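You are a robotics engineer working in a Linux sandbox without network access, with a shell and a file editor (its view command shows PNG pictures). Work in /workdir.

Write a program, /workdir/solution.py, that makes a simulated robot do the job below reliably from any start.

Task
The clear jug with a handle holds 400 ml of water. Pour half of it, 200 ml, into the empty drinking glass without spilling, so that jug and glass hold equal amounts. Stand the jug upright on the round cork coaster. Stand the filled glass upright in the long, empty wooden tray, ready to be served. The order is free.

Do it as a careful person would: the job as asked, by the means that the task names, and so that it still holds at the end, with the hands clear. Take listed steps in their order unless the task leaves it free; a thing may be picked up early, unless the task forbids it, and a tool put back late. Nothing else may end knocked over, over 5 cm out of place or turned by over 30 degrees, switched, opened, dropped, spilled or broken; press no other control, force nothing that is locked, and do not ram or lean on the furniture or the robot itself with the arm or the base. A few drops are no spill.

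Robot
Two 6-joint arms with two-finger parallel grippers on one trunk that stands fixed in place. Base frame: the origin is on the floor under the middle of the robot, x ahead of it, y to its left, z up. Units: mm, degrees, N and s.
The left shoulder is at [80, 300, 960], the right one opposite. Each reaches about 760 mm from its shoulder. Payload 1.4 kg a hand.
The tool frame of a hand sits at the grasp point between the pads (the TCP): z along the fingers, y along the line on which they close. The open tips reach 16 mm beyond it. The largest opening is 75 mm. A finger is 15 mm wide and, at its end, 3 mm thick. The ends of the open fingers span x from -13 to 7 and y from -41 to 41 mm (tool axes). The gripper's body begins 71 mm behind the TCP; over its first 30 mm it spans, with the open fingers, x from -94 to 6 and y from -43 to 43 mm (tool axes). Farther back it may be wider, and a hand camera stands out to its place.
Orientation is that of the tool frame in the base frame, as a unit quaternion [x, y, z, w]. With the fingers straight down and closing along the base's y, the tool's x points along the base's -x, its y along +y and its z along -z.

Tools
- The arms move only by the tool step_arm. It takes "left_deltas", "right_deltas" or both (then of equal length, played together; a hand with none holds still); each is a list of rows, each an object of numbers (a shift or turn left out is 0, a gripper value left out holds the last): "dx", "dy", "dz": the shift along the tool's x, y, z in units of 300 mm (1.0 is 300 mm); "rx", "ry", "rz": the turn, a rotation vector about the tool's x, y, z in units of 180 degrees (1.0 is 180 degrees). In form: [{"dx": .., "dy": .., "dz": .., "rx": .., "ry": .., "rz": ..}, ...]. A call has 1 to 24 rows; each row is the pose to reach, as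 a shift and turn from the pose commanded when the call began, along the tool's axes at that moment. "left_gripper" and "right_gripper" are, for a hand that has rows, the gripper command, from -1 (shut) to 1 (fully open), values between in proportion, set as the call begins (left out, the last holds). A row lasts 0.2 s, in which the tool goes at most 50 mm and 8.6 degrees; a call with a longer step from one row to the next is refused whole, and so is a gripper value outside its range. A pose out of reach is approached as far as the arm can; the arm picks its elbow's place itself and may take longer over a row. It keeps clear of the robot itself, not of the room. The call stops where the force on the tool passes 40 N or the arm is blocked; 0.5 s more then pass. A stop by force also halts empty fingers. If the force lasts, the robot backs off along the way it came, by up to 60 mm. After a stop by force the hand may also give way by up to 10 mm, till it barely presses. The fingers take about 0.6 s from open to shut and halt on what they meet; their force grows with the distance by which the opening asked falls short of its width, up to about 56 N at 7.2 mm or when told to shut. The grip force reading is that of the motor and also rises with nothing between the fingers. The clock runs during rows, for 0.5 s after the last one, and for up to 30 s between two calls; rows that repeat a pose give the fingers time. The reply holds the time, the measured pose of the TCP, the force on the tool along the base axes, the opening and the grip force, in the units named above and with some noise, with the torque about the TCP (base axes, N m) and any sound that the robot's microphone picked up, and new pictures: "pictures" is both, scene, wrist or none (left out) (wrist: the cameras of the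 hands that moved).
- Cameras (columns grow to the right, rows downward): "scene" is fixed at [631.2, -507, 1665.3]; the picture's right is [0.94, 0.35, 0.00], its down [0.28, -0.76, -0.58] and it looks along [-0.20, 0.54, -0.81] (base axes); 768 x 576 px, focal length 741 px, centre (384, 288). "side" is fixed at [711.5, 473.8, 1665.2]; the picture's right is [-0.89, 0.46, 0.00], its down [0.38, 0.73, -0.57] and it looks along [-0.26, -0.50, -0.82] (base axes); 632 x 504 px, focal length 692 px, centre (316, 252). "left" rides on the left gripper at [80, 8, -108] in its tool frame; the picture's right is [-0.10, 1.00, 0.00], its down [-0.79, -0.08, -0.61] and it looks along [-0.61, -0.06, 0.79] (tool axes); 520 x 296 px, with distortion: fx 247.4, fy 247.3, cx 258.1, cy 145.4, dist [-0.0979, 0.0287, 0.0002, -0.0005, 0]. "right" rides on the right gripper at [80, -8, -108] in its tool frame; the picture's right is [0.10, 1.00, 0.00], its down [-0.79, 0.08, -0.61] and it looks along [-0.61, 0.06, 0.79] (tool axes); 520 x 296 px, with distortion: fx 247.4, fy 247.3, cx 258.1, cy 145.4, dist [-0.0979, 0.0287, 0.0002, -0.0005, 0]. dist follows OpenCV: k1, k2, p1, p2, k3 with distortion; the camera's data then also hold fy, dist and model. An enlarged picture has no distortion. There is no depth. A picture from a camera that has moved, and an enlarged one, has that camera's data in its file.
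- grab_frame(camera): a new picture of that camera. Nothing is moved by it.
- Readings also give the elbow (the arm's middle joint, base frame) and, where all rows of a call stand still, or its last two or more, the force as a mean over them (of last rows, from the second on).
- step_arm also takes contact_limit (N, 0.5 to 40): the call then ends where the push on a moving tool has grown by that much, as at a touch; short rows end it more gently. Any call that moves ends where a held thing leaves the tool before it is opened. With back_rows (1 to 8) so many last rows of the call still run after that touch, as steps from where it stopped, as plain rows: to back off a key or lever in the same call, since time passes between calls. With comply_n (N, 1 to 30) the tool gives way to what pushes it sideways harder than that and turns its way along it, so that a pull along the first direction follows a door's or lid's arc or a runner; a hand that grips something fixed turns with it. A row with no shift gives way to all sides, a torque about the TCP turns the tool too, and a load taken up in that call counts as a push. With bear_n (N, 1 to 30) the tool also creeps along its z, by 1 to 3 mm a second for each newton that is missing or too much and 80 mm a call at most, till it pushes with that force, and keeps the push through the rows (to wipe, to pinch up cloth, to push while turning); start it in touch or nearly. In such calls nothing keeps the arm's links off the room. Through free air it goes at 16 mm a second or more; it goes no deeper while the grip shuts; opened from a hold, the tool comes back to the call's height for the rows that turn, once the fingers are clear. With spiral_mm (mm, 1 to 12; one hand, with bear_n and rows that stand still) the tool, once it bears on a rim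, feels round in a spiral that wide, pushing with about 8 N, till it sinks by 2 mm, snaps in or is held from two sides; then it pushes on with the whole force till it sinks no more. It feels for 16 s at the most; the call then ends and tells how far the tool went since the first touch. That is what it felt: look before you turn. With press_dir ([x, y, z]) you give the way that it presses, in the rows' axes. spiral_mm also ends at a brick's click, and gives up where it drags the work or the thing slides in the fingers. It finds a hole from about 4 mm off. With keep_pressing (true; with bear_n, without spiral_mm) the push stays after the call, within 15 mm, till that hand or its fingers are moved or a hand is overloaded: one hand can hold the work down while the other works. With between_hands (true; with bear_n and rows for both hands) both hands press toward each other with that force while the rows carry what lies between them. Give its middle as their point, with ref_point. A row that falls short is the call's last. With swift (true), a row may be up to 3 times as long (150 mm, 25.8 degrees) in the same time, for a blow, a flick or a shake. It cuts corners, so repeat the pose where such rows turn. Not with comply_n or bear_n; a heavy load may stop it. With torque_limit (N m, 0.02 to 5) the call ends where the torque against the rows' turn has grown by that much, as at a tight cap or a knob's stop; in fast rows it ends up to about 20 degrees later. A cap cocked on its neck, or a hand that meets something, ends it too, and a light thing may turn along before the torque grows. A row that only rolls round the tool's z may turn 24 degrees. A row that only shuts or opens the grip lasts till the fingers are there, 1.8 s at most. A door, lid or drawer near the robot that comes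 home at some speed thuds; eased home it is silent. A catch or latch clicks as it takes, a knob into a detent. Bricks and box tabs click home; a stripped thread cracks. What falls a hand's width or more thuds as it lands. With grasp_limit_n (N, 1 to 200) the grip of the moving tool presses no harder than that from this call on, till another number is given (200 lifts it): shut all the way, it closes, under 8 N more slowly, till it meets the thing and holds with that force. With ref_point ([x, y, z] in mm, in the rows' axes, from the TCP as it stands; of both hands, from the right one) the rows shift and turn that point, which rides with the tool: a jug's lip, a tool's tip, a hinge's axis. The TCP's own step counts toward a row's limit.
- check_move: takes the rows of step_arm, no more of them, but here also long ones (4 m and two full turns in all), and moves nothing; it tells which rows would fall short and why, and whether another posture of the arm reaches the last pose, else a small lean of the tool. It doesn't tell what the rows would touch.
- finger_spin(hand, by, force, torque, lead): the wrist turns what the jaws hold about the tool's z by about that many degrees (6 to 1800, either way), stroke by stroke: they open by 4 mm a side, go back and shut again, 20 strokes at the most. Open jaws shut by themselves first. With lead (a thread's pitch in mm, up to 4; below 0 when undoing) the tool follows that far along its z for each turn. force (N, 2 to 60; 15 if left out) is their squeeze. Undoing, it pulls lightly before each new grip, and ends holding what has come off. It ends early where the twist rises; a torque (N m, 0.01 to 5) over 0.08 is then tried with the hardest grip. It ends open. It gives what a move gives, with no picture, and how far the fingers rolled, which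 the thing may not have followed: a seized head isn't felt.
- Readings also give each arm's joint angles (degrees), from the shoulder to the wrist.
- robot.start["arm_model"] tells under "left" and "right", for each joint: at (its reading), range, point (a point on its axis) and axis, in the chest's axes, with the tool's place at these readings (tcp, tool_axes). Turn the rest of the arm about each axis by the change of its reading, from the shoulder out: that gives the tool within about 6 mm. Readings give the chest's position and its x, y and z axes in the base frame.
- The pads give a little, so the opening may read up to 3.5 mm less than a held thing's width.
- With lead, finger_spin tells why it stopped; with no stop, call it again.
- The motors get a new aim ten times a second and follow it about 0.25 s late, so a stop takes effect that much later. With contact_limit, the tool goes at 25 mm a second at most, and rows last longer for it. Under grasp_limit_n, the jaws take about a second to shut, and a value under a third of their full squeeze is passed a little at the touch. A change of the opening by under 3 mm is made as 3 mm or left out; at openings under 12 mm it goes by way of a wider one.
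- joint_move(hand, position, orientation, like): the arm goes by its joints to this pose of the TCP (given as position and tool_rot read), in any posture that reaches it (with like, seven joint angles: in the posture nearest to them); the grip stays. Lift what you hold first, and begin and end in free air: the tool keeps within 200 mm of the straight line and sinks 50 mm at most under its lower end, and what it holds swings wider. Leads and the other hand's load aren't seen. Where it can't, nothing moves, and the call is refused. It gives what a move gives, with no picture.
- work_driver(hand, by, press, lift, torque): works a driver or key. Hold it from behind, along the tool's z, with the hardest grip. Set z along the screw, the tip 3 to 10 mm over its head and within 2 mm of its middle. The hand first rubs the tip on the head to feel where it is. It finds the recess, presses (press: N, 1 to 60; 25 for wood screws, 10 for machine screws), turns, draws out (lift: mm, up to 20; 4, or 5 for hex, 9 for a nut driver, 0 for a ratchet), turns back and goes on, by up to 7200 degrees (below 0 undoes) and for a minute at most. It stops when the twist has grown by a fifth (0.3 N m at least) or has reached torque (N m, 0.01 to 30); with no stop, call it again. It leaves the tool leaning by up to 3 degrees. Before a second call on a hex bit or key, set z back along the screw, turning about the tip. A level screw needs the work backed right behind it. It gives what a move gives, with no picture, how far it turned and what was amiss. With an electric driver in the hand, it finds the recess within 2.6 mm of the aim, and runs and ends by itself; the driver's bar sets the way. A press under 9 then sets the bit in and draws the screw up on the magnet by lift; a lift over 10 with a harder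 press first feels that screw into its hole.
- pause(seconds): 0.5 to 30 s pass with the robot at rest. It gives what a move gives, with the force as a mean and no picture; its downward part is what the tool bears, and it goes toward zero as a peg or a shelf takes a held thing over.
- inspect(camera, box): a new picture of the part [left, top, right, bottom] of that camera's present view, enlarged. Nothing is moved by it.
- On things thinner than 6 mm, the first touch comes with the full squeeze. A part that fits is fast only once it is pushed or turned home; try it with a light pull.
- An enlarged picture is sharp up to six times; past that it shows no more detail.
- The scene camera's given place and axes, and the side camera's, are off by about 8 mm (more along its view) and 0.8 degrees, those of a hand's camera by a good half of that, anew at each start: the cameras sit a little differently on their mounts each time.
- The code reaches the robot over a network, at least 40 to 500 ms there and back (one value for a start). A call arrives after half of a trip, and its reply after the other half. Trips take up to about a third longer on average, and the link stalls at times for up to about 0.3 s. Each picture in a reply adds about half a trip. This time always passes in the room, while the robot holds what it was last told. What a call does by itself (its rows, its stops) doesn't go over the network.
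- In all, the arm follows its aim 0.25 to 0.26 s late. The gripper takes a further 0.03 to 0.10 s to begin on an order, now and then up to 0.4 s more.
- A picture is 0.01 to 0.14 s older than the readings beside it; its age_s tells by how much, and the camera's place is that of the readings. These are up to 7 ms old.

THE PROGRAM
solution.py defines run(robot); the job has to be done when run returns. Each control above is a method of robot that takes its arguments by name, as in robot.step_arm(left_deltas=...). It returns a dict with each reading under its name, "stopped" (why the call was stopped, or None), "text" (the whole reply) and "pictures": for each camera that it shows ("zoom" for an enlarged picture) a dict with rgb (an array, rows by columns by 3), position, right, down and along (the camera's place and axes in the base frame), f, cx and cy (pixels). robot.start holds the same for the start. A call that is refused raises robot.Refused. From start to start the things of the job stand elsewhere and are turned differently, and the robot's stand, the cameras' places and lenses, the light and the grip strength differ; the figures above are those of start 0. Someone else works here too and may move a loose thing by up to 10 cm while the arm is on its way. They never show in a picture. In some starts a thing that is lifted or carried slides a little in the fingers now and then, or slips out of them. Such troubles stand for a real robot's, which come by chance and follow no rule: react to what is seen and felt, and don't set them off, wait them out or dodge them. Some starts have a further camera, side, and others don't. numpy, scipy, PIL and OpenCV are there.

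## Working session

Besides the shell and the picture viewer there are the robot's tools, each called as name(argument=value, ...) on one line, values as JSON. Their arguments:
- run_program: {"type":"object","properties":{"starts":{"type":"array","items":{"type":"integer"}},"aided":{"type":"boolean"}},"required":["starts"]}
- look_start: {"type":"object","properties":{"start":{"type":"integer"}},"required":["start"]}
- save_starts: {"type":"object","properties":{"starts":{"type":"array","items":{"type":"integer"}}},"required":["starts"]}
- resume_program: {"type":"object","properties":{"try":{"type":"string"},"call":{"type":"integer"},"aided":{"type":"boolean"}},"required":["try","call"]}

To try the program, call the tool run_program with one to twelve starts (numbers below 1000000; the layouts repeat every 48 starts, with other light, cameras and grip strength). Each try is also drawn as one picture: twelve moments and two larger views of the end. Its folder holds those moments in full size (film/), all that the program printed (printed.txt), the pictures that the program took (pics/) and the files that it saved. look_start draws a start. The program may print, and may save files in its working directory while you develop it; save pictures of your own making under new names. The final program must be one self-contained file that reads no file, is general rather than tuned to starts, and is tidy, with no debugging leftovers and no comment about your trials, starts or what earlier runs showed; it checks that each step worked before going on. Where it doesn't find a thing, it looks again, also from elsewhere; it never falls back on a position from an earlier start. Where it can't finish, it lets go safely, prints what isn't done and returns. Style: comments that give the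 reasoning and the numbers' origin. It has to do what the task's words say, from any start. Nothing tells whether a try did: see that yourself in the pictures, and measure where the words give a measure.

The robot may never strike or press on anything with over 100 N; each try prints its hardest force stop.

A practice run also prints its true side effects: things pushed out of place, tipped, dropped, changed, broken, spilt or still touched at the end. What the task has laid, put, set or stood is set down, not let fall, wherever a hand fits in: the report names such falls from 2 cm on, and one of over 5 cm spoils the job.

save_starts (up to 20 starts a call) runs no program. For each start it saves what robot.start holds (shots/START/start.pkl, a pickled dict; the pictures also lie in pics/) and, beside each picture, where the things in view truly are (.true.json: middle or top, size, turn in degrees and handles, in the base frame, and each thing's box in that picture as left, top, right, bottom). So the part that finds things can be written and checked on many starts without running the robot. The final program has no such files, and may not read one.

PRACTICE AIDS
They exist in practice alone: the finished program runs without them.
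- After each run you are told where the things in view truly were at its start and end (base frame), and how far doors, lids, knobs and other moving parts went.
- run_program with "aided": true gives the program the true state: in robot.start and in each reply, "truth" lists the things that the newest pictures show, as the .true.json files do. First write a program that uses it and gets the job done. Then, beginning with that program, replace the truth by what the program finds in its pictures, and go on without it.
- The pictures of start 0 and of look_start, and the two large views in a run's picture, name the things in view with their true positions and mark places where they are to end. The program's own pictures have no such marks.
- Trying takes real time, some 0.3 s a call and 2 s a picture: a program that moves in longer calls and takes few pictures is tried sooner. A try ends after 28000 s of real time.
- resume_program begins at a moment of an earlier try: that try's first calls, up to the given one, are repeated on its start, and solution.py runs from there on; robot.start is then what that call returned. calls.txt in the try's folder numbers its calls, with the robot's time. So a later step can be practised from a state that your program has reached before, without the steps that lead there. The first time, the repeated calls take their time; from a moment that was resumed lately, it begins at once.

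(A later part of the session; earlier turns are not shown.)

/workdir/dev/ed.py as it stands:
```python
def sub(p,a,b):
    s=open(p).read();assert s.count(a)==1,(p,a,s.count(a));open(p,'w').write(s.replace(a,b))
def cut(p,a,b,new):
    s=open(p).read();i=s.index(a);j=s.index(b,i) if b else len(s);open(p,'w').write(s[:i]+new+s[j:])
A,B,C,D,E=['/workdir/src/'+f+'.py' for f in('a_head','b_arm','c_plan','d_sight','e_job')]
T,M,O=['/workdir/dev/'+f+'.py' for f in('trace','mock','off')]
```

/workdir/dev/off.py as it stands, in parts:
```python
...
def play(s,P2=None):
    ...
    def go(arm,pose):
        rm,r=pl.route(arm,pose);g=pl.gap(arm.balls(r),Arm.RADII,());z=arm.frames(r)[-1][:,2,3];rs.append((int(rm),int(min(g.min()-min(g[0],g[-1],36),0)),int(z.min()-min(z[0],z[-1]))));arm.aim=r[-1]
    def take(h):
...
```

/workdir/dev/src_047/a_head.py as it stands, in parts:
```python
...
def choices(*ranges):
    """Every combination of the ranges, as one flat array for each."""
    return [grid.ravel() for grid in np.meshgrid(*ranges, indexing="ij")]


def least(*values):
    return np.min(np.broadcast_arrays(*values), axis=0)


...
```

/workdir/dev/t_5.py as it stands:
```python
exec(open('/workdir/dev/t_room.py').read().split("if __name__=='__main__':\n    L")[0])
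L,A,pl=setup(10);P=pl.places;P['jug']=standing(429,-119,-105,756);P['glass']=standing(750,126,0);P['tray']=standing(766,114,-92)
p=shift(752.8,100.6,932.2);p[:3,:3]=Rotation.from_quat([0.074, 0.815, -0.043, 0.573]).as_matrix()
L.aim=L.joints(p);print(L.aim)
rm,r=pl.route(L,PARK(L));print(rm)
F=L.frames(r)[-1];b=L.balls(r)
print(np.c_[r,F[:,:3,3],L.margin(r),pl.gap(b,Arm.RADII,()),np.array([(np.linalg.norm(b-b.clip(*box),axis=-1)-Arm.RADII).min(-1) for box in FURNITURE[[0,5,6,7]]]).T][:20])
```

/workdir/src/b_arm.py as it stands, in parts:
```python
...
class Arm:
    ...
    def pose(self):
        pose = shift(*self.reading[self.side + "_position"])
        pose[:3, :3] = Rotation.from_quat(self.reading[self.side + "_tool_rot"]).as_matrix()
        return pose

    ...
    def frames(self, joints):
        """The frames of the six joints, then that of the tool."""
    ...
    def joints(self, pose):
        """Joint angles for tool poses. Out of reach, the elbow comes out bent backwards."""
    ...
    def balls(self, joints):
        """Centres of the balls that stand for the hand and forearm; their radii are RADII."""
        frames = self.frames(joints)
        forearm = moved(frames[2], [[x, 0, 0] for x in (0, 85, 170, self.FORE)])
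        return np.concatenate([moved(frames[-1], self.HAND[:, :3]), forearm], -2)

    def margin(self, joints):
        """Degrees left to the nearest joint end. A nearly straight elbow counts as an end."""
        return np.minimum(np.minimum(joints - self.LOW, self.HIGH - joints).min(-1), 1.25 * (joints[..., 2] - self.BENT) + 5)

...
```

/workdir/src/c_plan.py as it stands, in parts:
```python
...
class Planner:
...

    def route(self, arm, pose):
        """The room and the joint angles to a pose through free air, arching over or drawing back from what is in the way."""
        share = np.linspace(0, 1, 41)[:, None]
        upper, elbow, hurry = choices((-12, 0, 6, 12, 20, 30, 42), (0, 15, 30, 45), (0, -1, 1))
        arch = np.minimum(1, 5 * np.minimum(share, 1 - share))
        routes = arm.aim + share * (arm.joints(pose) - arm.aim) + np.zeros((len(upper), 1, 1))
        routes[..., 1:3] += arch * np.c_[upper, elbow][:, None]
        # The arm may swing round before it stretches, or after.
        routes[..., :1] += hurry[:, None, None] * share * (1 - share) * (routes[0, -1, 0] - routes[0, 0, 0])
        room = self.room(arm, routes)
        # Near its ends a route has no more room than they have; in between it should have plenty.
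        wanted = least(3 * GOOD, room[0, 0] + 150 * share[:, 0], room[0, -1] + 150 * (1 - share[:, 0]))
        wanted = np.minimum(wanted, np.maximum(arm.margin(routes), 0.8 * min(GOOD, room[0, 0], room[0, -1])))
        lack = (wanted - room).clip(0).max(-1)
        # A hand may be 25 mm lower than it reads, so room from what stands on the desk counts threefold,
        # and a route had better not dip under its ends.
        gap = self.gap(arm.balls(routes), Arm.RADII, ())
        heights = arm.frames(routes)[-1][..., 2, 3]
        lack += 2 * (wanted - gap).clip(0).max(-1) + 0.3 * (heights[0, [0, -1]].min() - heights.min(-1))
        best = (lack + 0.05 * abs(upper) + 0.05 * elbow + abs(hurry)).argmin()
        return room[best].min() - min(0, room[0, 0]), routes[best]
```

```bash
cd /workdir; cat src/d_sight.py
```

```text
# ---------------------------------------------------------------- what the things look like
# Clear glass has no colour to go by, only fine lines: rims, outlines, the edge of the water.
# Each thing is a set of such lines, measured off enlarged pictures, in its own frame.

HEIGHTS = {"jug": 167, "glass": 92, "coaster": 6, "tray": 40}
WALLS = {"jug": ([0, 20, 40, 65, 90, 115, 140, 167], [43.8, 45.5, 46.9, 46.2, 43, 40, 38, 40.3]),
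         "glass": ([0, 92], [35.2, 39.8])}  # heights, and the outer radius at each
HANDLE = np.array([[54, 0, 148], [68, 0, 143], [76.5, 0, 135], [82, 0, 120], [81, 0, 98], [74.5, 0, 79.5],
                   [67, 0, 61], [53.5, 0, 50]])  # its middle line
# The edge of a finger as its own camera sees it; y counts outward from the pad.
FINGER = np.array([[-39.1, 0.7, -29.9], [-6.5, -0.4, 13.4], [7.1, 1.2, 19.5], [5.7, 7.5, -8.4],
                   [8.6, 22.5, -52.2], [7.7, 23.5, -59.5]])


THICK = 2.5  # the walls
FLOORS = {"jug": 2.0, "glass": 12.0}


def volume(name, level):
    """The ml that stand in a vessel up to this height."""
    z = np.linspace(FLOORS[name], level, 50)
    return np.pi * np.mean((np.interp(z, *WALLS[name]) - THICK) ** 2) * (level - FLOORS[name]) / 1000


def level_of(name, amount):
    """How high so many ml stand in a vessel."""
    heights = np.linspace(FLOORS[name], HEIGHTS[name], 20)
    return np.interp(amount, [volume(name, height) for height in heights], heights)


def around(name, pose, pad):
    """Points that enclose a thing with a border."""
    radius = {"jug": 75, "glass": 40, "coaster": 50, "tray": 135}[name] + pad
    return moved(pose, np.vstack([ring(radius, -pad / 2), ring(radius, HEIGHTS[name] + pad / 2)]))


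def dense(corners, steps):
    corners = np.asarray(corners, float)
    marks = np.linspace(0, len(corners) - 1, steps * (len(corners) - 1) + 1)
    return np.stack([np.interp(marks, np.arange(len(corners)), column) for column in corners.T], -1)


def round_points(radius, degrees, z):
    angle = np.radians(degrees)
    return np.stack(np.broadcast_arrays(radius * np.cos(angle), radius * np.sin(angle), z), -1)


def flared(radius, degrees, z):
    """Points on the jug's wall, which the spout draws out by 11 mm at the rim."""
    spout = 11 * np.exp(-(wrapped(degrees - 180) / 22) ** 2) * np.clip((z - 136) / 31, 0, 1)
    return round_points(radius + spout, degrees, z)


def outline(name, eye, fine, level=None):
    """The lines that a thing shows to an eye at this place in its frame.

    fine sets their steps, and level is the height of the water in the glass, if that is known.
    """
    toward = bearing(eye)[..., None]
    around = np.linspace(0, 360, 24 * fine + 1)
    front = toward + np.linspace(-60, 60, 5 * fine + 1)
    if name == "coaster":
        return [round_points(49.5, around, 6), round_points(50, front, 0)]
    if name == "tray":
        corners = np.array([[1, 1, 1], [-1, 1, 1], [-1, -1, 1], [1, -1, 1], [1, 1, 1]])
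        return [dense(corners * size, 4 * fine) for size in ([125, 65, 40], [121, 61, 40], [125, 65, 0])]
    z = np.linspace(5, HEIGHTS[name] - 5, (12 if name == "jug" else 7) * fine)
    radius = np.interp(z, *WALLS[name])
    # The outline of a turned shape lies where the line of sight grazes it.
    graze = (radius + np.gradient(radius, z) * (eye[..., 2:] - z)) / np.hypot(eye[..., :1], eye[..., 1:2])
    graze = np.degrees(np.arccos(graze.clip(-1, 1)))
    foot = round_points(WALLS[name][1][0], front, 0.5)
    if name == "glass":
        water = [round_points(np.interp(level, *WALLS[name]) - THICK, around[::2], level)] if level else []
        return [round_points(38.4, around, 91.3), round_points(33, around[::2], 10), foot, *water,
                round_points(radius, toward - graze, z), round_points(radius, toward + graze, z)]
    bar, half = dense(HANDLE, fine), np.array([6, 7.6, 6])
    aside = np.cross(np.gradient(bar, axis=0), bar - eye[..., None, :]) * half
    aside *= half / np.linalg.norm(aside, axis=-1, keepdims=True)
    return [flared(39, around, 167), foot, bar + aside, bar - aside,
            flared(radius, toward - graze, z), flared(radius, toward + graze, z)]


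def climb(rate, mean, spread, rounds=7, count=140):
    """Seeks the peak of rate: draws trials, then draws anew like the best of them, and so on.

    Gives the best trial, its rating, and the spread that is left.
    """
    random = np.random.default_rng(0)
    best = mean = np.asarray(mean, float)
    spread = np.diag(spread) if np.ndim(spread) == 1 else spread
    for _ in range(rounds):
        trials = np.vstack([best, mean + random.standard_normal((count, len(mean))) @ spread])
        ratings = rate(trials)
        top = trials[np.argsort(-ratings)[:count // 8]]
        scatter = 0.6 * (top - mean).T @ (top - mean) / len(top) + 0.4 * spread.T @ spread
        best, mean, spread = top[0], top.mean(0), np.linalg.cholesky(scatter + 1e-9 * np.eye(len(mean))).T
    return best, ratings.max(), spread


def nudged(pose, pivot, changes):
    """A pose shifted and turned (mm and a rotation vector, base axes) about a point."""
    return shift(*(pivot + changes[..., :3]).T) @ rotated(changes[..., 3:]) @ shift(*-pivot) @ pose


class View:
    """A picture with its camera, in which things are found by laying their outlines over it."""

    def __init__(self, picture, offset=0.0):
        self.rgb = picture["rgb"].astype(np.float32)
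        self.camera = shift(*(picture["position"] + offset))
        self.camera[:3, :3] = np.c_[picture["right"], picture["down"], picture["along"]]
        self.focus, self.centre = picture["f"], np.array([picture["cx"], picture["cy"]]) - 0.5
        self.free = np.ones(self.rgb.shape[:2], np.uint8)  # not behind the camera's own fingers
        self.level = None  # of the water in the glass
        self.fields = {}

    def pixels(self, poses, points):
        local = moved(inverse(self.camera) @ poses, points)
        return (self.centre + self.focus * local[..., :2] / local[..., 2:].clip(1)).astype(np.float32)

    def eye(self, poses):
        return moved(inverse(poses), self.camera[None, :3, 3])[..., 0, :]

    def scale(self, point):
        """Pixels for a mm at a point."""
        return self.focus / np.linalg.norm(point - self.camera[:3, 3])

    def field(self, blur):
        """For each pixel, how clearly a line runs there and which way, blurred by so many pixels.

        The strength is taken against the neighbourhood and the grain, so that a faint line counts
        like a bold one in any light. The way is kept as twice and four times the angle: then light
        on dark is the same as dark on light, and lines that run across cancel out.
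        """
        blur = round(2 * blur) / 2
        if not self.fields:
            grey = cv2.GaussianBlur(self.rgb.mean(2), None, 1)
            way = cv2.Scharr(grey, -1, 0, 1) - 1j * cv2.Scharr(grey, -1, 1, 0)
            power = abs(way) ** 2 + 1e-6
            grain = 6 * np.median(power) + 1
            clear = self.free * power / np.sqrt((cv2.GaussianBlur(power, None, 2.5) + grain) * (power + grain))
            twice = way ** 2 / power
            self.fields[0] = (np.dstack([twice, twice ** 2]) * clear[..., None] / 2).astype(np.complex64).view(np.float32)
        if blur not in self.fields:
            self.fields[blur] = cv2.GaussianBlur(self.fields[0], None, blur)
        return self.fields[blur]

    @staticmethod
    def sample(image, pixels):
        rows = pixels.reshape(-1, *pixels.shape[-2:])
        values = [cv2.remap(image, part, None, cv2.INTER_LINEAR) for part in np.array_split(rows, len(rows) // 30000 + 1)]
        return np.concatenate(values).reshape(pixels.shape[:-1] + image.shape[2:])

    def match(self, poses, lines, blur):
        """How well the picture bears out these lines at each pose: about 0 for none, 1 for all."""
        marks = []
        for line in lines:
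            pixels = self.pixels(poses, line)
            way = np.diff(pixels, axis=-2).view(np.complex64)[..., 0]
            twice = way.conj() ** 2 / (abs(way) ** 2 + 1e-9)
            seen = self.sample(self.field(blur), (pixels[..., 1:, :] + pixels[..., :-1, :]) / 2).view(np.complex64)
            marks.append((seen[..., 0] * twice + seen[..., 1] * twice ** 2).real.mean(-1))
        # The root favours a pose that explains all lines fairly over one that explains a few well.
        roots = np.sqrt(np.clip(marks, -0.1, None) + 0.15)
        return np.average(roots, 0, [line.shape[-2] for line in lines]) ** 2 - 0.15

    def wooden(self, poses, name):
        """The share of the coaster's or tray's top that has the warm colour of wood and cork."""
        x, y = choices(np.linspace(-1, 1, 5), (-1, 0, 1))
        points = np.c_[x, y, 0 * x + 1] * ([110, 52, 35] if name == "tray" else [30, 30, 6])
        red, green, blue = np.moveaxis(self.sample(self.rgb, self.pixels(poses, points)), -1, 0)
        return ((red > 1.25 * blue + 8) & (red > 1.03 * green) & (red < 1.7 * green)).mean(-1)

    def rate(self, name, poses, blur, fine=1):
        rating = self.match(poses, outline(name, self.eye(poses), fine, self.level), blur)
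        return rating * self.wooden(poses, name) if name in ("coaster", "tray") else rating

    def fit(self, name, guess, aside, up, tilt, anchor=None):
        """The pose near a guess that the picture bears out best, and how well.

        aside, up and tilt tell by how much the guess is typically off, where it tilts about the
        point anchor.
        """
        middle = moved(guess, [[0, 0, HEIGHTS[name] / 2]])[0]
        anchor = middle if anchor is None else anchor
        doubt = np.array([aside, aside, up, tilt, tilt, 6 if name in ("jug", "tray") else 0.01])
        scale = self.scale(middle)

        def rate(poses, blur, fine):
            change = poses @ inverse(guess)
            change = np.c_[moved(change, [anchor])[:, 0] - anchor, rotation_of(change)]
            return self.rate(name, poses, blur * scale, fine) - 0.004 * ((change / doubt) ** 2).sum(-1)

        count = 1500 + int(10 * aside ** 2)
        trials = nudged(guess, anchor, np.random.default_rng(0).standard_normal((count, 6)) * doubt)
        ratings, fits = rate(trials, 2.5, 1), []
        for _ in range(4):
            pose = trials[ratings.argmax()]
            ratings[np.linalg.norm(trials[:, :3, 3] - pose[:3, 3], axis=1) < 0.7 * min(aside, 15)] = -1
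            pivot = middle + pose[:3, 3] - guess[:3, 3]
            change, _, spread = climb(lambda changes: rate(nudged(pose, pivot, changes), 1.5, 1), np.zeros(6),
                                      np.minimum(doubt, [5, 5, 5, 3, 3, 6]))
            change, rating, spread = climb(lambda changes: rate(nudged(pose, pivot, changes), 0.7, 2), change, 1.5 * spread)
            fits.append((nudged(pose, pivot, change), rating, pivot + change[:3], spread))
        pose, _, pivot, spread = max(fits, key=lambda fit: fit[1])
        change, rating, _ = climb(lambda changes: rate(nudged(pose, pivot, changes), 0.7, 2), np.zeros(6), 3 * spread, 10)
        return nudged(pose, pivot, change), rating

    def fit_standing(self, name, guess, *doubts):
        """The same for a thing that may be turned any way. The jug's handle only shows once its body is in place."""
        pose, rating = self.fit(name, guess, *doubts)
        turned = self.spun(name, pose, 1)
        if angle_between(pose, turned) > 7:
            other = self.fit(name, guess @ turn("z", heading_of(turned) - heading_of(guess)), *doubts)
            # The true handle adds about 0.1 to the rating; a stray line that looks like it, a few hundredths.
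            if other[1] > rating + 0.04:
                return other
        return pose, rating

    def fit_held(self, hold, guess):
        """The same for a vessel in a hand, whose reading is off by some mm and degrees."""
        return self.fit(hold.name, guess, 9, 9, 0.5 if self.overhead(hold) else 5, hold.arm.pose[:3, 3])

    def overhead(self, hold):
        """Whether this looks down into the glass. All its lines then run near the rim, and any lean seems to fit."""
        ray = self.camera[:3, 3] - hold.pose[:3, 3]
        return hold.name == "glass" and ray[2] > 1.8 * np.hypot(*ray[:2])

    def turned_held(self, hold):
        """The likeliest pose of a held vessel that may have turned far, above all about the line between the pads."""
        hand = hold.arm.pose
        changes = np.random.default_rng(0).standard_normal((20000, 6)) * [7, 7, 7, 18, 25, 12]
        poses = hand @ shift(*changes[:, :3].T) @ rotated(changes[:, 3:]) @ inverse(hold.planned)
        ratings, fits = self.rate(hold.name, poses, 4 * self.scale(hold.pose[:3, 3])), []
        for _ in range(4):
            best = ratings.argmax()
            ratings[np.linalg.norm(changes[:, 3:] - changes[best, 3:], axis=1) < 12] = -1
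            fits.append(self.fit(hold.name, poses[best], 5, 5, 4, hand[:3, 3]))
        return max(fits, key=lambda fit: fit[1])[0]

    def water(self, name, pose):
        """Heights in an upright vessel, and how clearly the edge of the water shows at each."""
        z = np.arange(14, HEIGHTS[name] - 7, 0.25)[:, None]
        radius, toward = np.interp(z, *WALLS[name]) - THICK, bearing(self.eye(pose))
        arcs = [round_points(radius, toward + np.linspace(*ends, 40), z) for ends in ((-70, 70), (100, 260))]
        return z[:, 0], np.mean([self.match(pose, [arc], 0.5 * self.scale(pose[:3, 3])) for arc in arcs], 0)

    def blank(self, name, pose):
        """Hides the lines of a thing, so that they aren't taken for another's."""
        for line in outline(name, self.eye(pose), 2):
            width = round(5 * self.scale(pose[:3, 3]))
            cv2.polylines(self.free, [self.pixels(pose, line).round().astype(np.int32)], False, 0, max(width, 2))
        self.fields = {}

    def search(self, name, count, near=None):
        """The likeliest few places of a thing on the part of the desk that is in reach, or near a place."""
        step = 8 if name == "tray" else 5
        poses = standing(*choices(np.arange(220, 880, step), np.arange(-440, 320, step),
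                                  np.arange(0, 180, 6) if name == "tray" else [0]))
        if near is not None:
            poses = poses[distance(poses, near) < 140]
        middles = self.sample(self.free, self.pixels(poses, [[0, 0, HEIGHTS[name] / 2]]))[:, 0]
        poses = poses[middles > 0]
        if name in ("coaster", "tray") and len(poses):
            poses = poses[self.wooden(poses, name) > 0.45]
        if not len(poses):
            return []
        blur = 0.5 * step * self.scale(poses[:, :3, 3].mean(0))
        ratings, places = self.rate(name, poses, blur), []
        while len(places) < count and ratings.max() > 0:
            place = poses[ratings.argmax()]
            ratings[distance(poses, place) < 25] = 0
            places.append(self.spun(name, place, 2))
        return places

    def spun(self, name, place, blur):
        """The jug at this place, turned to where handle and spout show, to blur mm. Other things as they are."""
        if name != "jug":
            return place
        turned = place @ turn("z", np.arange(0, 360, 2 * blur))
        return turned[self.rate(name, turned, blur * self.scale(place[:3, 3]), 2).argmax()]


def finger_lines(opening):
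    edge = dense(FINGER, 8) + [0, opening / 2, 0]
    return [edge, edge * [1, -1, 1]]


def mount_error(view, arm):
    """How far a hand's camera sits from its given place, in the tool frame, told by the open fingers."""
    lines = finger_lines(arm.opening)

    def rate(errors, blur):
        return view.match(arm.pose @ shift(*-errors.T), lines, blur)

    error, _, spread = climb(lambda errors: rate(errors, 2), np.zeros(3), [5, 4, 6])
    error, rating, _ = climb(lambda errors: rate(errors, 0), error, 2 * spread)
    return error, rating


def hide_hand(view, arm):
    """Blanks the camera's own fingers and the rail that they run on."""
    fingers = [np.vstack([line, [[8, line[-1, 1], -85], [-60, line[0, 1], -65]]]) for line in finger_lines(arm.opening)]
    rail = [[6, -50, -66], [6, 50, -66], [6, 50, -110], [6, -50, -110]]
    for part in (*fingers, rail):
        cv2.fillPoly(view.free, [view.pixels(arm.pose, part).astype(np.int32)], 0)
    view.free = cv2.erode(view.free, np.ones((7, 7), np.uint8))


def levelled(pose, anchor):
    """Stands a pose upright by turning it about a point."""
    axis = np.cross(pose[:3, 2], [0, 0, 1])
    return nudged(pose, anchor, np.r_[0, 0, 0, np.degrees(axis)])


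def enlarged(robot, camera, pose=None, points=None):
    """A picture of the part of a camera's view that holds these points, or of all of it."""
    lens = robot.start["pictures"][camera]
    size = lens["rgb"].shape[1::-1]
    box = np.array([(0, 0), size])
    if points is not None:
        local = moved(inverse(pose), points)
        rays = local[:, :2] / local[:, 2:].clip(20)
        squares, (k1, k2) = (rays ** 2).sum(1, keepdims=True).clip(0, 2), lens.get("dist", (0, 0))[:2]
        pixels = [lens["cx"], lens["cy"]] + lens["f"] * rays * (1 + k1 * squares + k2 * squares ** 2)
        part = np.clip([pixels.min(0), pixels.max(0)], 0, size)
        box = part if (part[1] - part[0]).min() > 30 else box
    return robot.inspect(camera=camera, box=box.astype(int).ravel().tolist())["pictures"]["zoom"]


class Camera:
    """A fixed camera. Its errors come to much the same shift all over the desk, which it learns."""

    # Ratings from which a thing counts as seen; look-alikes stay below.
    SEEN = {"coaster": 0.5, "tray": 0.5, "jug": 0.33, "glass": 0.33}

    def __init__(self, robot, name):
        self.robot, self.name = robot, name
        self.given = View(robot.start["pictures"][name]).camera
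        self.sights = {}  # where it saw the standing things, without the offset
        self.offset = np.zeros(3)
        self.distrust()

    def distrust(self):
        """It sits some 8 mm off its given place, and looks some 0.8 degrees aside."""
        self.doubt = np.hypot(8, 0.014 * np.linalg.norm(self.given[:3, 3] - [500, 0, DESK]))

    def mend(self, errors, gain):
        """Shifts the offset by the errors of the named things' sights. Along a line of sight they tell nothing."""
        rays = np.array([self.sights[name][:3, 3] - self.given[:3, 3] for name in errors])
        errors = np.array(list(errors.values()))
        across = errors - rays * ((errors * rays).sum(1) / (rays ** 2).sum(1))[:, None]
        self.offset = self.offset + gain * across.mean(0)

    def learn(self, name, place):
        """Corrects the offset by a thing that a hand has found at this place, to some 4 mm."""
        self.mend({name: (place - self.place(name, place[2, 3]))[:3, 3]}, self.doubt ** 2 / (self.doubt ** 2 + 4 ** 2))
        self.sights[name] = self.sights[name] @ turn("z", heading_of(place) - heading_of(self.sights[name]))
        self.doubt = 4.0

    def view(self, points=None):
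        return View(enlarged(self.robot, self.name, shift(*self.offset) @ self.given, points), self.offset)

    def place(self, name, z=DESK):
        return self.grounded(self.sights[name], z)

    def grounded(self, sight, z=DESK):
        """Where a sight puts a thing that stands at this height, which tells more than its size does."""
        foot, ray = sight[:3, 3] + self.offset, sight[:3, 3] - self.given[:3, 3]
        foot = foot + ray * (z - foot[2]) / ray[2]
        return standing(foot[0], foot[1], heading_of(sight), z)

    def spot(self, wide, name, last, anywhere, jug):
        """A sight of a thing, or None, and its rating. jug is a pose not to take for the glass."""
        def blanked(view):
            if name == "glass" and jug is not None:
                view.blank("jug", jug)
            return view

        wide = blanked(wide)
        fits = [] if last is None else [wide.fit(name, last, 4, 4, 0.5)]
        sure = name in self.sights and fits[0][1] > 1.3 * self.SEEN[name]
        if not sure:
            fits += [wide.fit(name, guess, 4, 4, 0.5) for guess in wide.search(name, 5, None if anywhere else last)]
        if not sure and name in WALLS:
            # The fine lines of glass are only told from their look-alikes in an enlarged picture.
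            likely, fits = sorted(fits, key=lambda fit: -fit[1]), []
            for guess, rating in likely:
                if (rating > max(0.65 * likely[0][1], 0.6 * self.SEEN[name]) and len(fits) < 3
                        and all(distance(guess, pose) > 15 for pose, _ in fits)):
                    view = blanked(self.view(around(name, guess, 25)))
                    fits.append(view.fit_standing(name, view.spun(name, guess, 2), 7, 7, 0.5))
                    if fits[-1][1] > 1.4 * self.SEEN[name]:
                        break
        pose, rating = max(fits, key=lambda fit: fit[1], default=(None, 0))
        return shift(*-self.offset) @ pose if rating > self.SEEN[name] else None, rating


class Eyes:
    """All cameras. The fixed ones keep track of the things; those on the hands look closely."""

    def __init__(self, robot, arms):
        self.robot, pictures = robot, robot.start["pictures"]
        self.cameras = [Camera(robot, name) for name in ("scene", "side") if name in pictures]
        self.mounts, self.mount_errors, self.windows = {}, {}, {}
        for arm in arms:
            view = View(pictures[arm.side])
            hide_hand(view, arm)
            self.mounts[arm], self.mount_errors[arm] = inverse(arm.pose) @ view.camera, (np.zeros(3), 0.0)
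            view.camera, view.free[[0, -1]], view.free[:, [0, -1]] = self.mounts[arm], 0, 0
            self.windows[arm] = view, cv2.distanceTransform(view.free, cv2.DIST_L2, 3)

    def shown(self, arm, poses, points):
        """The share of points that an open hand at these poses would see, with 5 degrees to spare for its errors."""
        view, clearance = self.windows[arm]
        return (view.sample(clearance, view.pixels(inverse(poses), points)) / (0.09 * view.focus)).clip(0, 1).mean(-1)

    def hand(self, arm, points=None):
        picture = enlarged(self.robot, arm.side, arm.pose @ self.mounts[arm], points)
        view = View(picture, arm.pose[:3, :3] @ self.mount_errors[arm][0])
        hide_hand(view, arm)
        return view

    def calibrate(self, arm):
        """Finds how the hand's camera sits; dark fingers show poorly on the desk, so the best try is kept."""
        if self.mount_errors[arm][1] < 0.8 and arm.opening > 70:
            found = mount_error(View(enlarged(self.robot, arm.side)), arm)
            self.mount_errors[arm] = max(found, self.mount_errors[arm], key=lambda error: error[1])

    def seers(self, name):
        """The fixed cameras that have seen a thing where it stands, the surest first."""
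        return sorted((camera for camera in self.cameras if name in camera.sights), key=lambda camera: camera.doubt)

    def forget(self, name):
        for camera in self.seers(name):
            del camera.sights[name]

    def match(self, heights):
        """Sets the less sure fixed camera right by the surer one, through the things that both see at these heights."""
        surer, *others = sorted(self.cameras, key=lambda camera: camera.doubt)
        for other in others:
            errors = {name: (surer.place(name, z) - other.place(name, z))[:3, 3]
                      for name, z in heights.items() if name in surer.sights and name in other.sights}
            if errors:
                other.mend(errors, 1)
                other.doubt = min(other.doubt, surer.doubt + 1)

    def find(self, name, last, anywhere, jug, slack, wides):
        """Looks for a thing by the fixed cameras, first where it stood. Tells whether it is "still" or "moved".

        Gives None if it isn't seen. wides keeps the cameras' whole pictures from one thing to the next.
        """
        seers, news, still = self.seers(name), [], False
        for camera in seers + [camera for camera in self.cameras if camera not in seers]:
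            wides[camera] = wides.get(camera) or camera.view()
            sight, rating = camera.spot(wides[camera], name, last, anywhere, jug)
            if sight is None:
                continue
            if camera in seers:
                away = distance(camera.grounded(sight), camera.place(name))
            else:
                away = np.inf if last is None else distance(camera.grounded(sight), last) - 2 * camera.doubt
            if away > slack:
                news.append((rating, camera, sight))
                continue
            still = True
            camera.sights.setdefault(name, sight)
            if not anywhere:
                break
        if still or not news:
            return "still" if still else None
        self.forget(name)
        _, best, best_sight = max(news, key=lambda new: new[0])
        for _, camera, sight in news:
            if distance(camera.grounded(sight), best.grounded(best_sight)) < 10 + 2 * (camera.doubt + best.doubt):
                camera.sights[name] = sight
        return "moved"

    def held(self, hold, watch=None):
        """Where a held vessel is seen, by the fixed cameras or in the watching view if there is one; else None."""
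        def fixed():
            return [camera.view(around(hold.name, hold.pose, 40)) for camera in self.cameras]

        views = [watch] if watch else fixed()
        fits = [view.fit_held(hold, hold.pose) for view in views]
        if hold.by_handle and max(rating for _, rating in fits) < 0.42:
            # It is hidden, or its weight has turned it in the fingers, which a vessel that hangs by its
            # rim isn't prone to. What one picture suggests, the others must bear out.
            witnesses = views + (fixed() if watch else []) + [self.hand(hold.arm)]
            guesses = [hold.pose] + [view.turned_held(hold) for view in witnesses]
            trials = [[view.fit_held(hold, guess) for view in witnesses] for guess in guesses]
            support = [sum(max(0, rating - 0.23) for _, rating in trial) for trial in trials]
            support[0] += 0.06
            *fits, (own, own_rating) = trials[np.argmax(support)]
            fits = fits[:len(views)]
            # The holding hand's own camera shares its errors, so it only tells of a big turn.
            if not watch and max(rating for _, rating in fits) < 0.3 and own_rating > 0.25:
                return own if angle_between(own, hold.pose) > 12 else None
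        seen = [(*fit, view) for fit, view in zip(fits, views) if fit[1] > (0.2 if view.overhead(hold) else 0.3)]
        seen.sort(key=lambda sight: sight[2].overhead(hold) - sight[1])
        if not seen:
            return None
        # A picture tells how the vessel is turned, and its place to 2 mm across the line of sight, but
        # along it only to 3 % of the distance. The arm's reading, good to 6 mm, or 9 in height, fills in.
        pose = nudged(hold.pose, hold.arm.pose[:3, 3], np.r_[0, 0, 0, rotation_of(seen[0][0] @ inverse(hold.pose))])
        mouth = [0, 0, HEIGHTS[hold.name], 1]
        weights, pull = np.diag(1 / np.square([6, 6, 9])), 0
        for sight, _, view in seen:
            ray = (sight @ mouth - view.camera[:, 3])[:3]
            weight = inverse(2 ** 2 * np.eye(3) + 0.03 ** 2 * np.outer(ray, ray))
            weights, pull = weights + weight, pull + weight @ ((sight - pose) @ mouth)[:3]
        return shift(*np.linalg.solve(weights, pull)) @ pose
```

```bash
cd /workdir/dev; cat t_room.py | head -20; python - <<'E'
exec(open('ed.py').read())
cut(C,"    def route(self, arm, pose):",None,'''    def route(self, arm, pose):
        """The room and the joint angles to a pose through free air, arching over or drawing back from what is in the way."""
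        share = np.linspace(0, 1, 41)[:, None]
        rise, back, hurry = choices((-16, -8, 0, 6, 12, 20, 30), (0, 8, 16, 26), (0, -1, 1))
        arch = np.minimum(1, 5 * np.minimum(share, 1 - share))
        routes = arm.aim + share * (arm.joints(pose) - arm.aim) + np.zeros((len(rise), 1, 1))
        routes[..., 1:4] += arch * np.c_[rise + back, 2 * back, -back][:, None]
        # The arm may swing round before it stretches, or after.
        routes[..., :1] += hurry[:, None, None] * share * (1 - share) * (routes[0, -1, 0] - routes[0, 0, 0])

        def lack(values, most):
            """Near its ends a route has no more room than they have; in between it should have this much."""
            wanted = least(most, values[0, 0] + 150 * share[:, 0], values[0, -1] + 150 * (1 - share[:, 0]))
            return (wanted - values).clip(0).max(-1)

        room, gap = self.room(arm, routes), self.gap(arm.balls(routes), Arm.RADII, ())
        # A hand may be 25 mm lower than it reads, so it should be well clear of what stands on the desk.
        cost = 2 * lack(room, GOOD) + 0.3 * lack(room, 3 * GOOD) + lack(gap, 5 * GOOD)
        best = (cost + 0.05 * abs(rise) + 0.1 * back + abs(hurry)).argmin()
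        return room[best].min() - min(0, room[0, 0]), routes[best]
''')
E
sed -i 's/^print(np.c_/np.set_printoptions(precision=0,suppress=True,linewidth=200);print(np.c_/' t_5.py; python t_5.py
```

```text
exec(open('/workdir/dev/off.py').read().split("if __name__")[0])
np.set_printoptions(precision=0,suppress=True,linewidth=200,legacy='1.25')
def parts(pl,hold,poses,skip=()):
    arm=hold.arm;j=arm.joints(poses@hold.grip);load=hold.mass,(inverse(hold.grip)@WEIGHS_AT[hold.name])[:3]
    b=arm.balls(j)
    return dict(joints=j,margin=arm.margin(j),mload=arm.margin(j+arm.sag(j,*load)),sag=MOST_SAG-arm.droop(j,*load),furn=np.array([(np.linalg.norm(b-b.clip(*box),axis=-1)-Arm.RADII).min(-1) for box in FURNITURE[:5]]).T,gap=pl.gap(b,Arm.RADII,(hold.name,)),own=pl.gap(moved(poses,HULLS[hold.name]),0,(hold.name,'coaster',*skip)))
if __name__=='__main__':
    L,A,pl=setup(25);P=pl.places;P['jug']=standing(*P['coaster'][:2,3],-60,756)
    print({k:v[:2,3].round() for k,v in P.items()},heading_of(P['tray']))
    for arm in (L,A):
        try: g=pl.pinch('glass',.42,[arm])
        except Trouble as e: print(e);continue
        sc,room,end,way=pl.landing(g,P['glass'],*pl.goals(g));print(arm.side,sc,room,end[:3,3],(inverse(P['tray'])@end)[:2,3],np.degrees(np.arcsin(-g.grip[2,2])))
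        print(parts(pl,g,np.array([way[-1],end]),['tray']))
    L,A,pl=setup(23);P=pl.places;J=P.pop('jug')
    for slid in([0,0,0],[2,-1,-7],[18,1,-11],[2,-1,7]):
        H=Hold(A,'jug',0.72,HANDLE_GRIP,J,True);H.grip=rotated(np.array(slid,float))@HANDLE_GRIP
        H.grip=shift(*HANDLE_GRIP[:3,3])@rotated(np.array(slid,float))@shift(*-HANDLE_GRIP[:3,3])@HANDLE_GRIP
        hd=np.arange(0,360,3)
        for fl in (42,68):
[-18.  25.  28.  17.   8.  -2.]
-0.1633179388831536
[[-18.  25.  28.  17.   8.  -2. 753. 101. 932.  13.  78. 113.  95.  10.  45.]
 [-18.  29.  37.  14.   8.  -2. 739. 105. 926.  23.  71. 111.  93.   7.  48.]
 [-18.  34.  45.  12.   7.  -2. 722. 111. 919.  34.  64. 109.  93.   3.  52.]
 [-17.  38.  53.  10.   7.  -2. 703. 119. 911.  44.  57. 106.  97.  -0.  57.]
 [-17.  42.  62.   8.   7.  -2. 683. 129. 903.  55.  54. 103. 104.   2.  64.]
 [-17.  46.  70.   6.   7.  -2. 659. 140. 895.  65.  60.  99. 107.  12.  73.]
 [-16.  51.  78.   4.   7.  -2. 634. 152. 886.  75.  74.  95.  98.  23.  87.]
 [-16.  55.  86.   2.   6.  -2. 607. 165. 877.  75.  95.  90.  89.  23. 104.]
 [-15.  59.  95.  -0.   6.  -2. 577. 179. 867.  66. 122.  85.  85.  26. 124.]
 [-14.  61.  97.   1.   6.  -1. 569. 187. 870.  64. 132.  91.  91.  22. 125.]
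 [-13.  63.  98.   2.   6.  -1. 560. 196. 873.  63. 142.  96.  97.  19. 127.]
 [-13.  66. 100.   3.   6.  -1. 551. 206. 875.  61. 153. 100. 104.  18. 129.]
 [-12.  68. 102.   4.   5.  -1. 542. 216. 878.  59. 164. 105. 111.  17. 132.]
 [-11.  70. 104.   5.   5.  -1. 533. 226. 880.  57. 175. 109. 118.  19. 135.]
 [ -9.  72. 106.   6.   5.  -1. 523. 237. 881.  55. 185. 113. 126.  21. 139.]
 [ -8.  74. 107.   8.   5.  -1. 513. 248. 883.  54. 195. 117. 134.  25. 144.]
 [ -7.  76. 109.   9.   5.  -1. 503. 259. 884.  52. 205. 118. 142.  30. 149.]
 [ -5.  78. 111.  10.   4.  -1. 492. 271. 885.  50. 215. 119. 150.  36. 155.]
 [ -4.  80. 113.  11.   4.  -1. 481. 282. 885.  48. 225. 119. 159.  43. 162.]
 [ -2.  82. 114.  12.   4.  -1. 470. 294. 885.  47. 236. 120. 167.  50. 169.]]
```

```bash
cd /workdir/dev; cat > off2.py <<'E'
exec(open('/workdir/dev/off.py').read().split("if __name__")[0])
import sys
for s in range(int(sys.argv[1]),36,2):
    o=play(s);print(s,o[o.index('routes'):], 'TROUBLE' in o)
E
(python off2.py 0 > /tmp/o0 &  python off2.py 1 > /tmp/o1; wait); cat /tmp/o0 /tmp/o1 | sort -n
```

```text
0 routes ([0, 8, 19], 0, -17) t8 False
1 routes ([8, 27, 27], 0, 0) t4 False
2 routes ([8, 19, 19], 0, -17) t8 False
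3 routes ([8, 12, 15], 0, -74) t8 False
4 routes ([8, 8, 20], 0, -71) t5 False
5 routes ([8, 17, 18], 0, 0) t10 False
6 routes ([8, 19, 23], 0, 0) t7 False
7 routes ([7, 8, 15], 0, -5) t6 False
8 routes ([8, 18, 19], 0, -9) t7 False
9 routes ([8, 15, 15], 0, -28) t4 False
10 routes ([2, 8, 18], -7, -54) t6 False
11 routes ([8, 17, 18], 0, 0) t7 False
12 routes ([8, 19, 20], 0, 0) t8 False
13 routes ([0, 4, 19], 0, -15) t6 False
14 routes ([8, 18, 19], 0, 0) t6 False
15 routes ([8, 15, 17], 0, 0) t6 False
16 routes ([7, 8, 19], 0, -16) t8 False
17 routes ([8, 11, 18], 0, -18) t6 False
18 routes ([8, 18, 28], 0, 0) t8 False
19 routes ([8, 17, 22], 0, -20) t4 False
20 routes ([8, 16, 16], 0, -27) t7 False
21 routes ([8, 19, 28], 0, -17) t4 False
22 routes ([8, 12, 12], 0, -17) t5 False
23 routes ([8, 17, 18], 0, 0) t7 False
24 routes ([8, 14, 18], 0, 0) t8 False
25 routes ([8, 10, 14], 0, 0) t6 False
26 routes ([8, 12, 15], 0, -19) t7 False
27 routes ([8, 19, 21], 0, 0) t7 False
28 routes ([8, 14, 18], 0, -11) t7 False
29 routes ([2, 8, 19], 0, -17) t8 False
30 routes ([1, 23, 27], 0, -18) t4 False
31 routes ([8, 22, 28], 0, -8) t4 False
32 routes ([8, 15, 28], 0, 0) t4 False
33 routes ([8, 18, 28], 0, -16) t4 False
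34 routes ([8, 17, 20], 0, 0) t7 False
35 routes ([8, 17, 18], 0, 0) t5 False
```

```bash
cd /workdir/dev; python - <<'E'
exec(open('ed.py').read())
sub(C,'''        room, gap = self.room(arm, routes), self.gap(arm.balls(routes), Arm.RADII, ())
        # A hand may be 25 mm lower than it reads, so it should be well clear of what stands on the desk.
''','''        # A hand may be 25 mm lower than it reads, so it should be well clear of the desk and what stands on it.
        room, balls = self.room(arm, routes), arm.balls(routes)
        gap = np.minimum(self.gap(balls, Arm.RADII, ()), (balls[..., 2] - Arm.RADII).min(-1) - DESK)
''')
E
cat > t_6.py <<'E'
src=open('/workdir/dev/off.py').read().split("if __name__")[0]
src=src.replace("arm.aim=r[-1]","arm.aim=r[-1];b=arm.balls(r);dk=(b[...,2]-Arm.RADII).min(-1)-DESK;(rm<8 or rs[-1][1]<0 or rs[-1][2]<-25) and print('  ',arm.side,rs[-1],'from',arm.frames(r[0])[-1][:3,3].round(),'to',pose[:3,3].round(),'gap',g[[0,-1]].round(),g.min().round(),'desk',dk[[0,-1]].round(),dk.min().round(),'boxes',[int((np.linalg.norm(b-b.clip(*box),axis=-1)-Arm.RADII).min()) for box in FURNITURE[1:]],'m',arm.margin(r).min().round())")
exec(src)
import sys
for s in map(int,sys.argv[1:]): print(s);play(s)
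E
(python t_6.py 3 4 10 0 > /tmp/o0 &  python t_6.py 13 29 30 9 20 > /tmp/o1; wait); cat /tmp/o0 /tmp/o1
```

```text
3
   left (17, 0, -37) from [ 249.  526. 1021.] to [492. 172. 882.] gap [580. 154.] 154.0 desk [255. 117.] 75.0 boxes [87, 160, 473, 59, 130, 17, 135] m 40.0
   left (17, 0, -37) from [492. 172. 882.] to [ 249.  526. 1021.] gap [154. 580.] 154.0 desk [117. 255.] 75.0 boxes [87, 160, 473, 59, 130, 17, 135] m 40.0
4
10
   left (2, -7, -54) from [746.  94. 904.] to [ 249.  526. 1021.] gap [ 45. 524.] 28.0 desk [ 93. 255.] 75.0 boxes [25, 160, 466, 20, 69, 2, 67] m 15.0
0
   left (0, 0, -17) from [692.  88. 904.] to [ 249.  526. 1021.] gap [ 44. 424.] 44.0 desk [123. 255.] 121.0 boxes [38, 154, 447, 19, 124, 0, 43] m 22.0
13
   right (4, 0, 0) from [335. -79. 948.] to [ 374. -155.  870.] gap [59.  8.] 8.0 desk [182.  39.] 39.0 boxes [48, 161, 4, 301, 371, 270, 229] m 17.0
   left (0, 0, -15) from [719.  96. 904.] to [ 249.  526. 1021.] gap [ 45. 510.] 45.0 desk [100. 255.] 100.0 boxes [35, 155, 443, 18, 103, 0, 51] m 22.0
29
   left (2, 0, -17) from [687.  97. 904.] to [ 249.  526. 1021.] gap [ 44. 450.] 44.0 desk [123. 255.] 120.0 boxes [37, 154, 442, 19, 120, 2, 44] m 22.0
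30
   right (1, 0, -18) from [ 353. -182.  942.] to [ 360. -268.  864.] gap [59.  8.] 8.0 desk [176.  33.] 33.0 boxes [9, 194, 1, 362, 425, 358, 214] m 14.0
9
   left (19, 0, -28) from [ 136.  585. 1021.] to [308. 271. 921.] gap [394. 131.] 131.0 desk [255. 156.] 124.0 boxes [63, 134, 447, 46, 303, 162, 262] m 20.0
   left (19, 0, -28) from [308. 271. 921.] to [ 136.  585. 1021.] gap [131. 394.] 131.0 desk [156. 255.] 124.0 boxes [63, 134, 447, 46, 303, 162, 262] m 20.0
20
   left (16, 0, -27) from [ 249.  526. 1021.] to [316. 284. 921.] gap [345. 131.] 131.0 desk [255. 156.] 126.0 boxes [68, 151, 464, 35, 295, 152, 252] m 17.0
   left (16, 0, -27) from [316. 284. 921.] to [ 249.  526. 1021.] gap [131. 345.] 131.0 desk [156. 255.] 126.0 boxes [68, 151, 464, 35, 295, 152, 252] m 17.0
```

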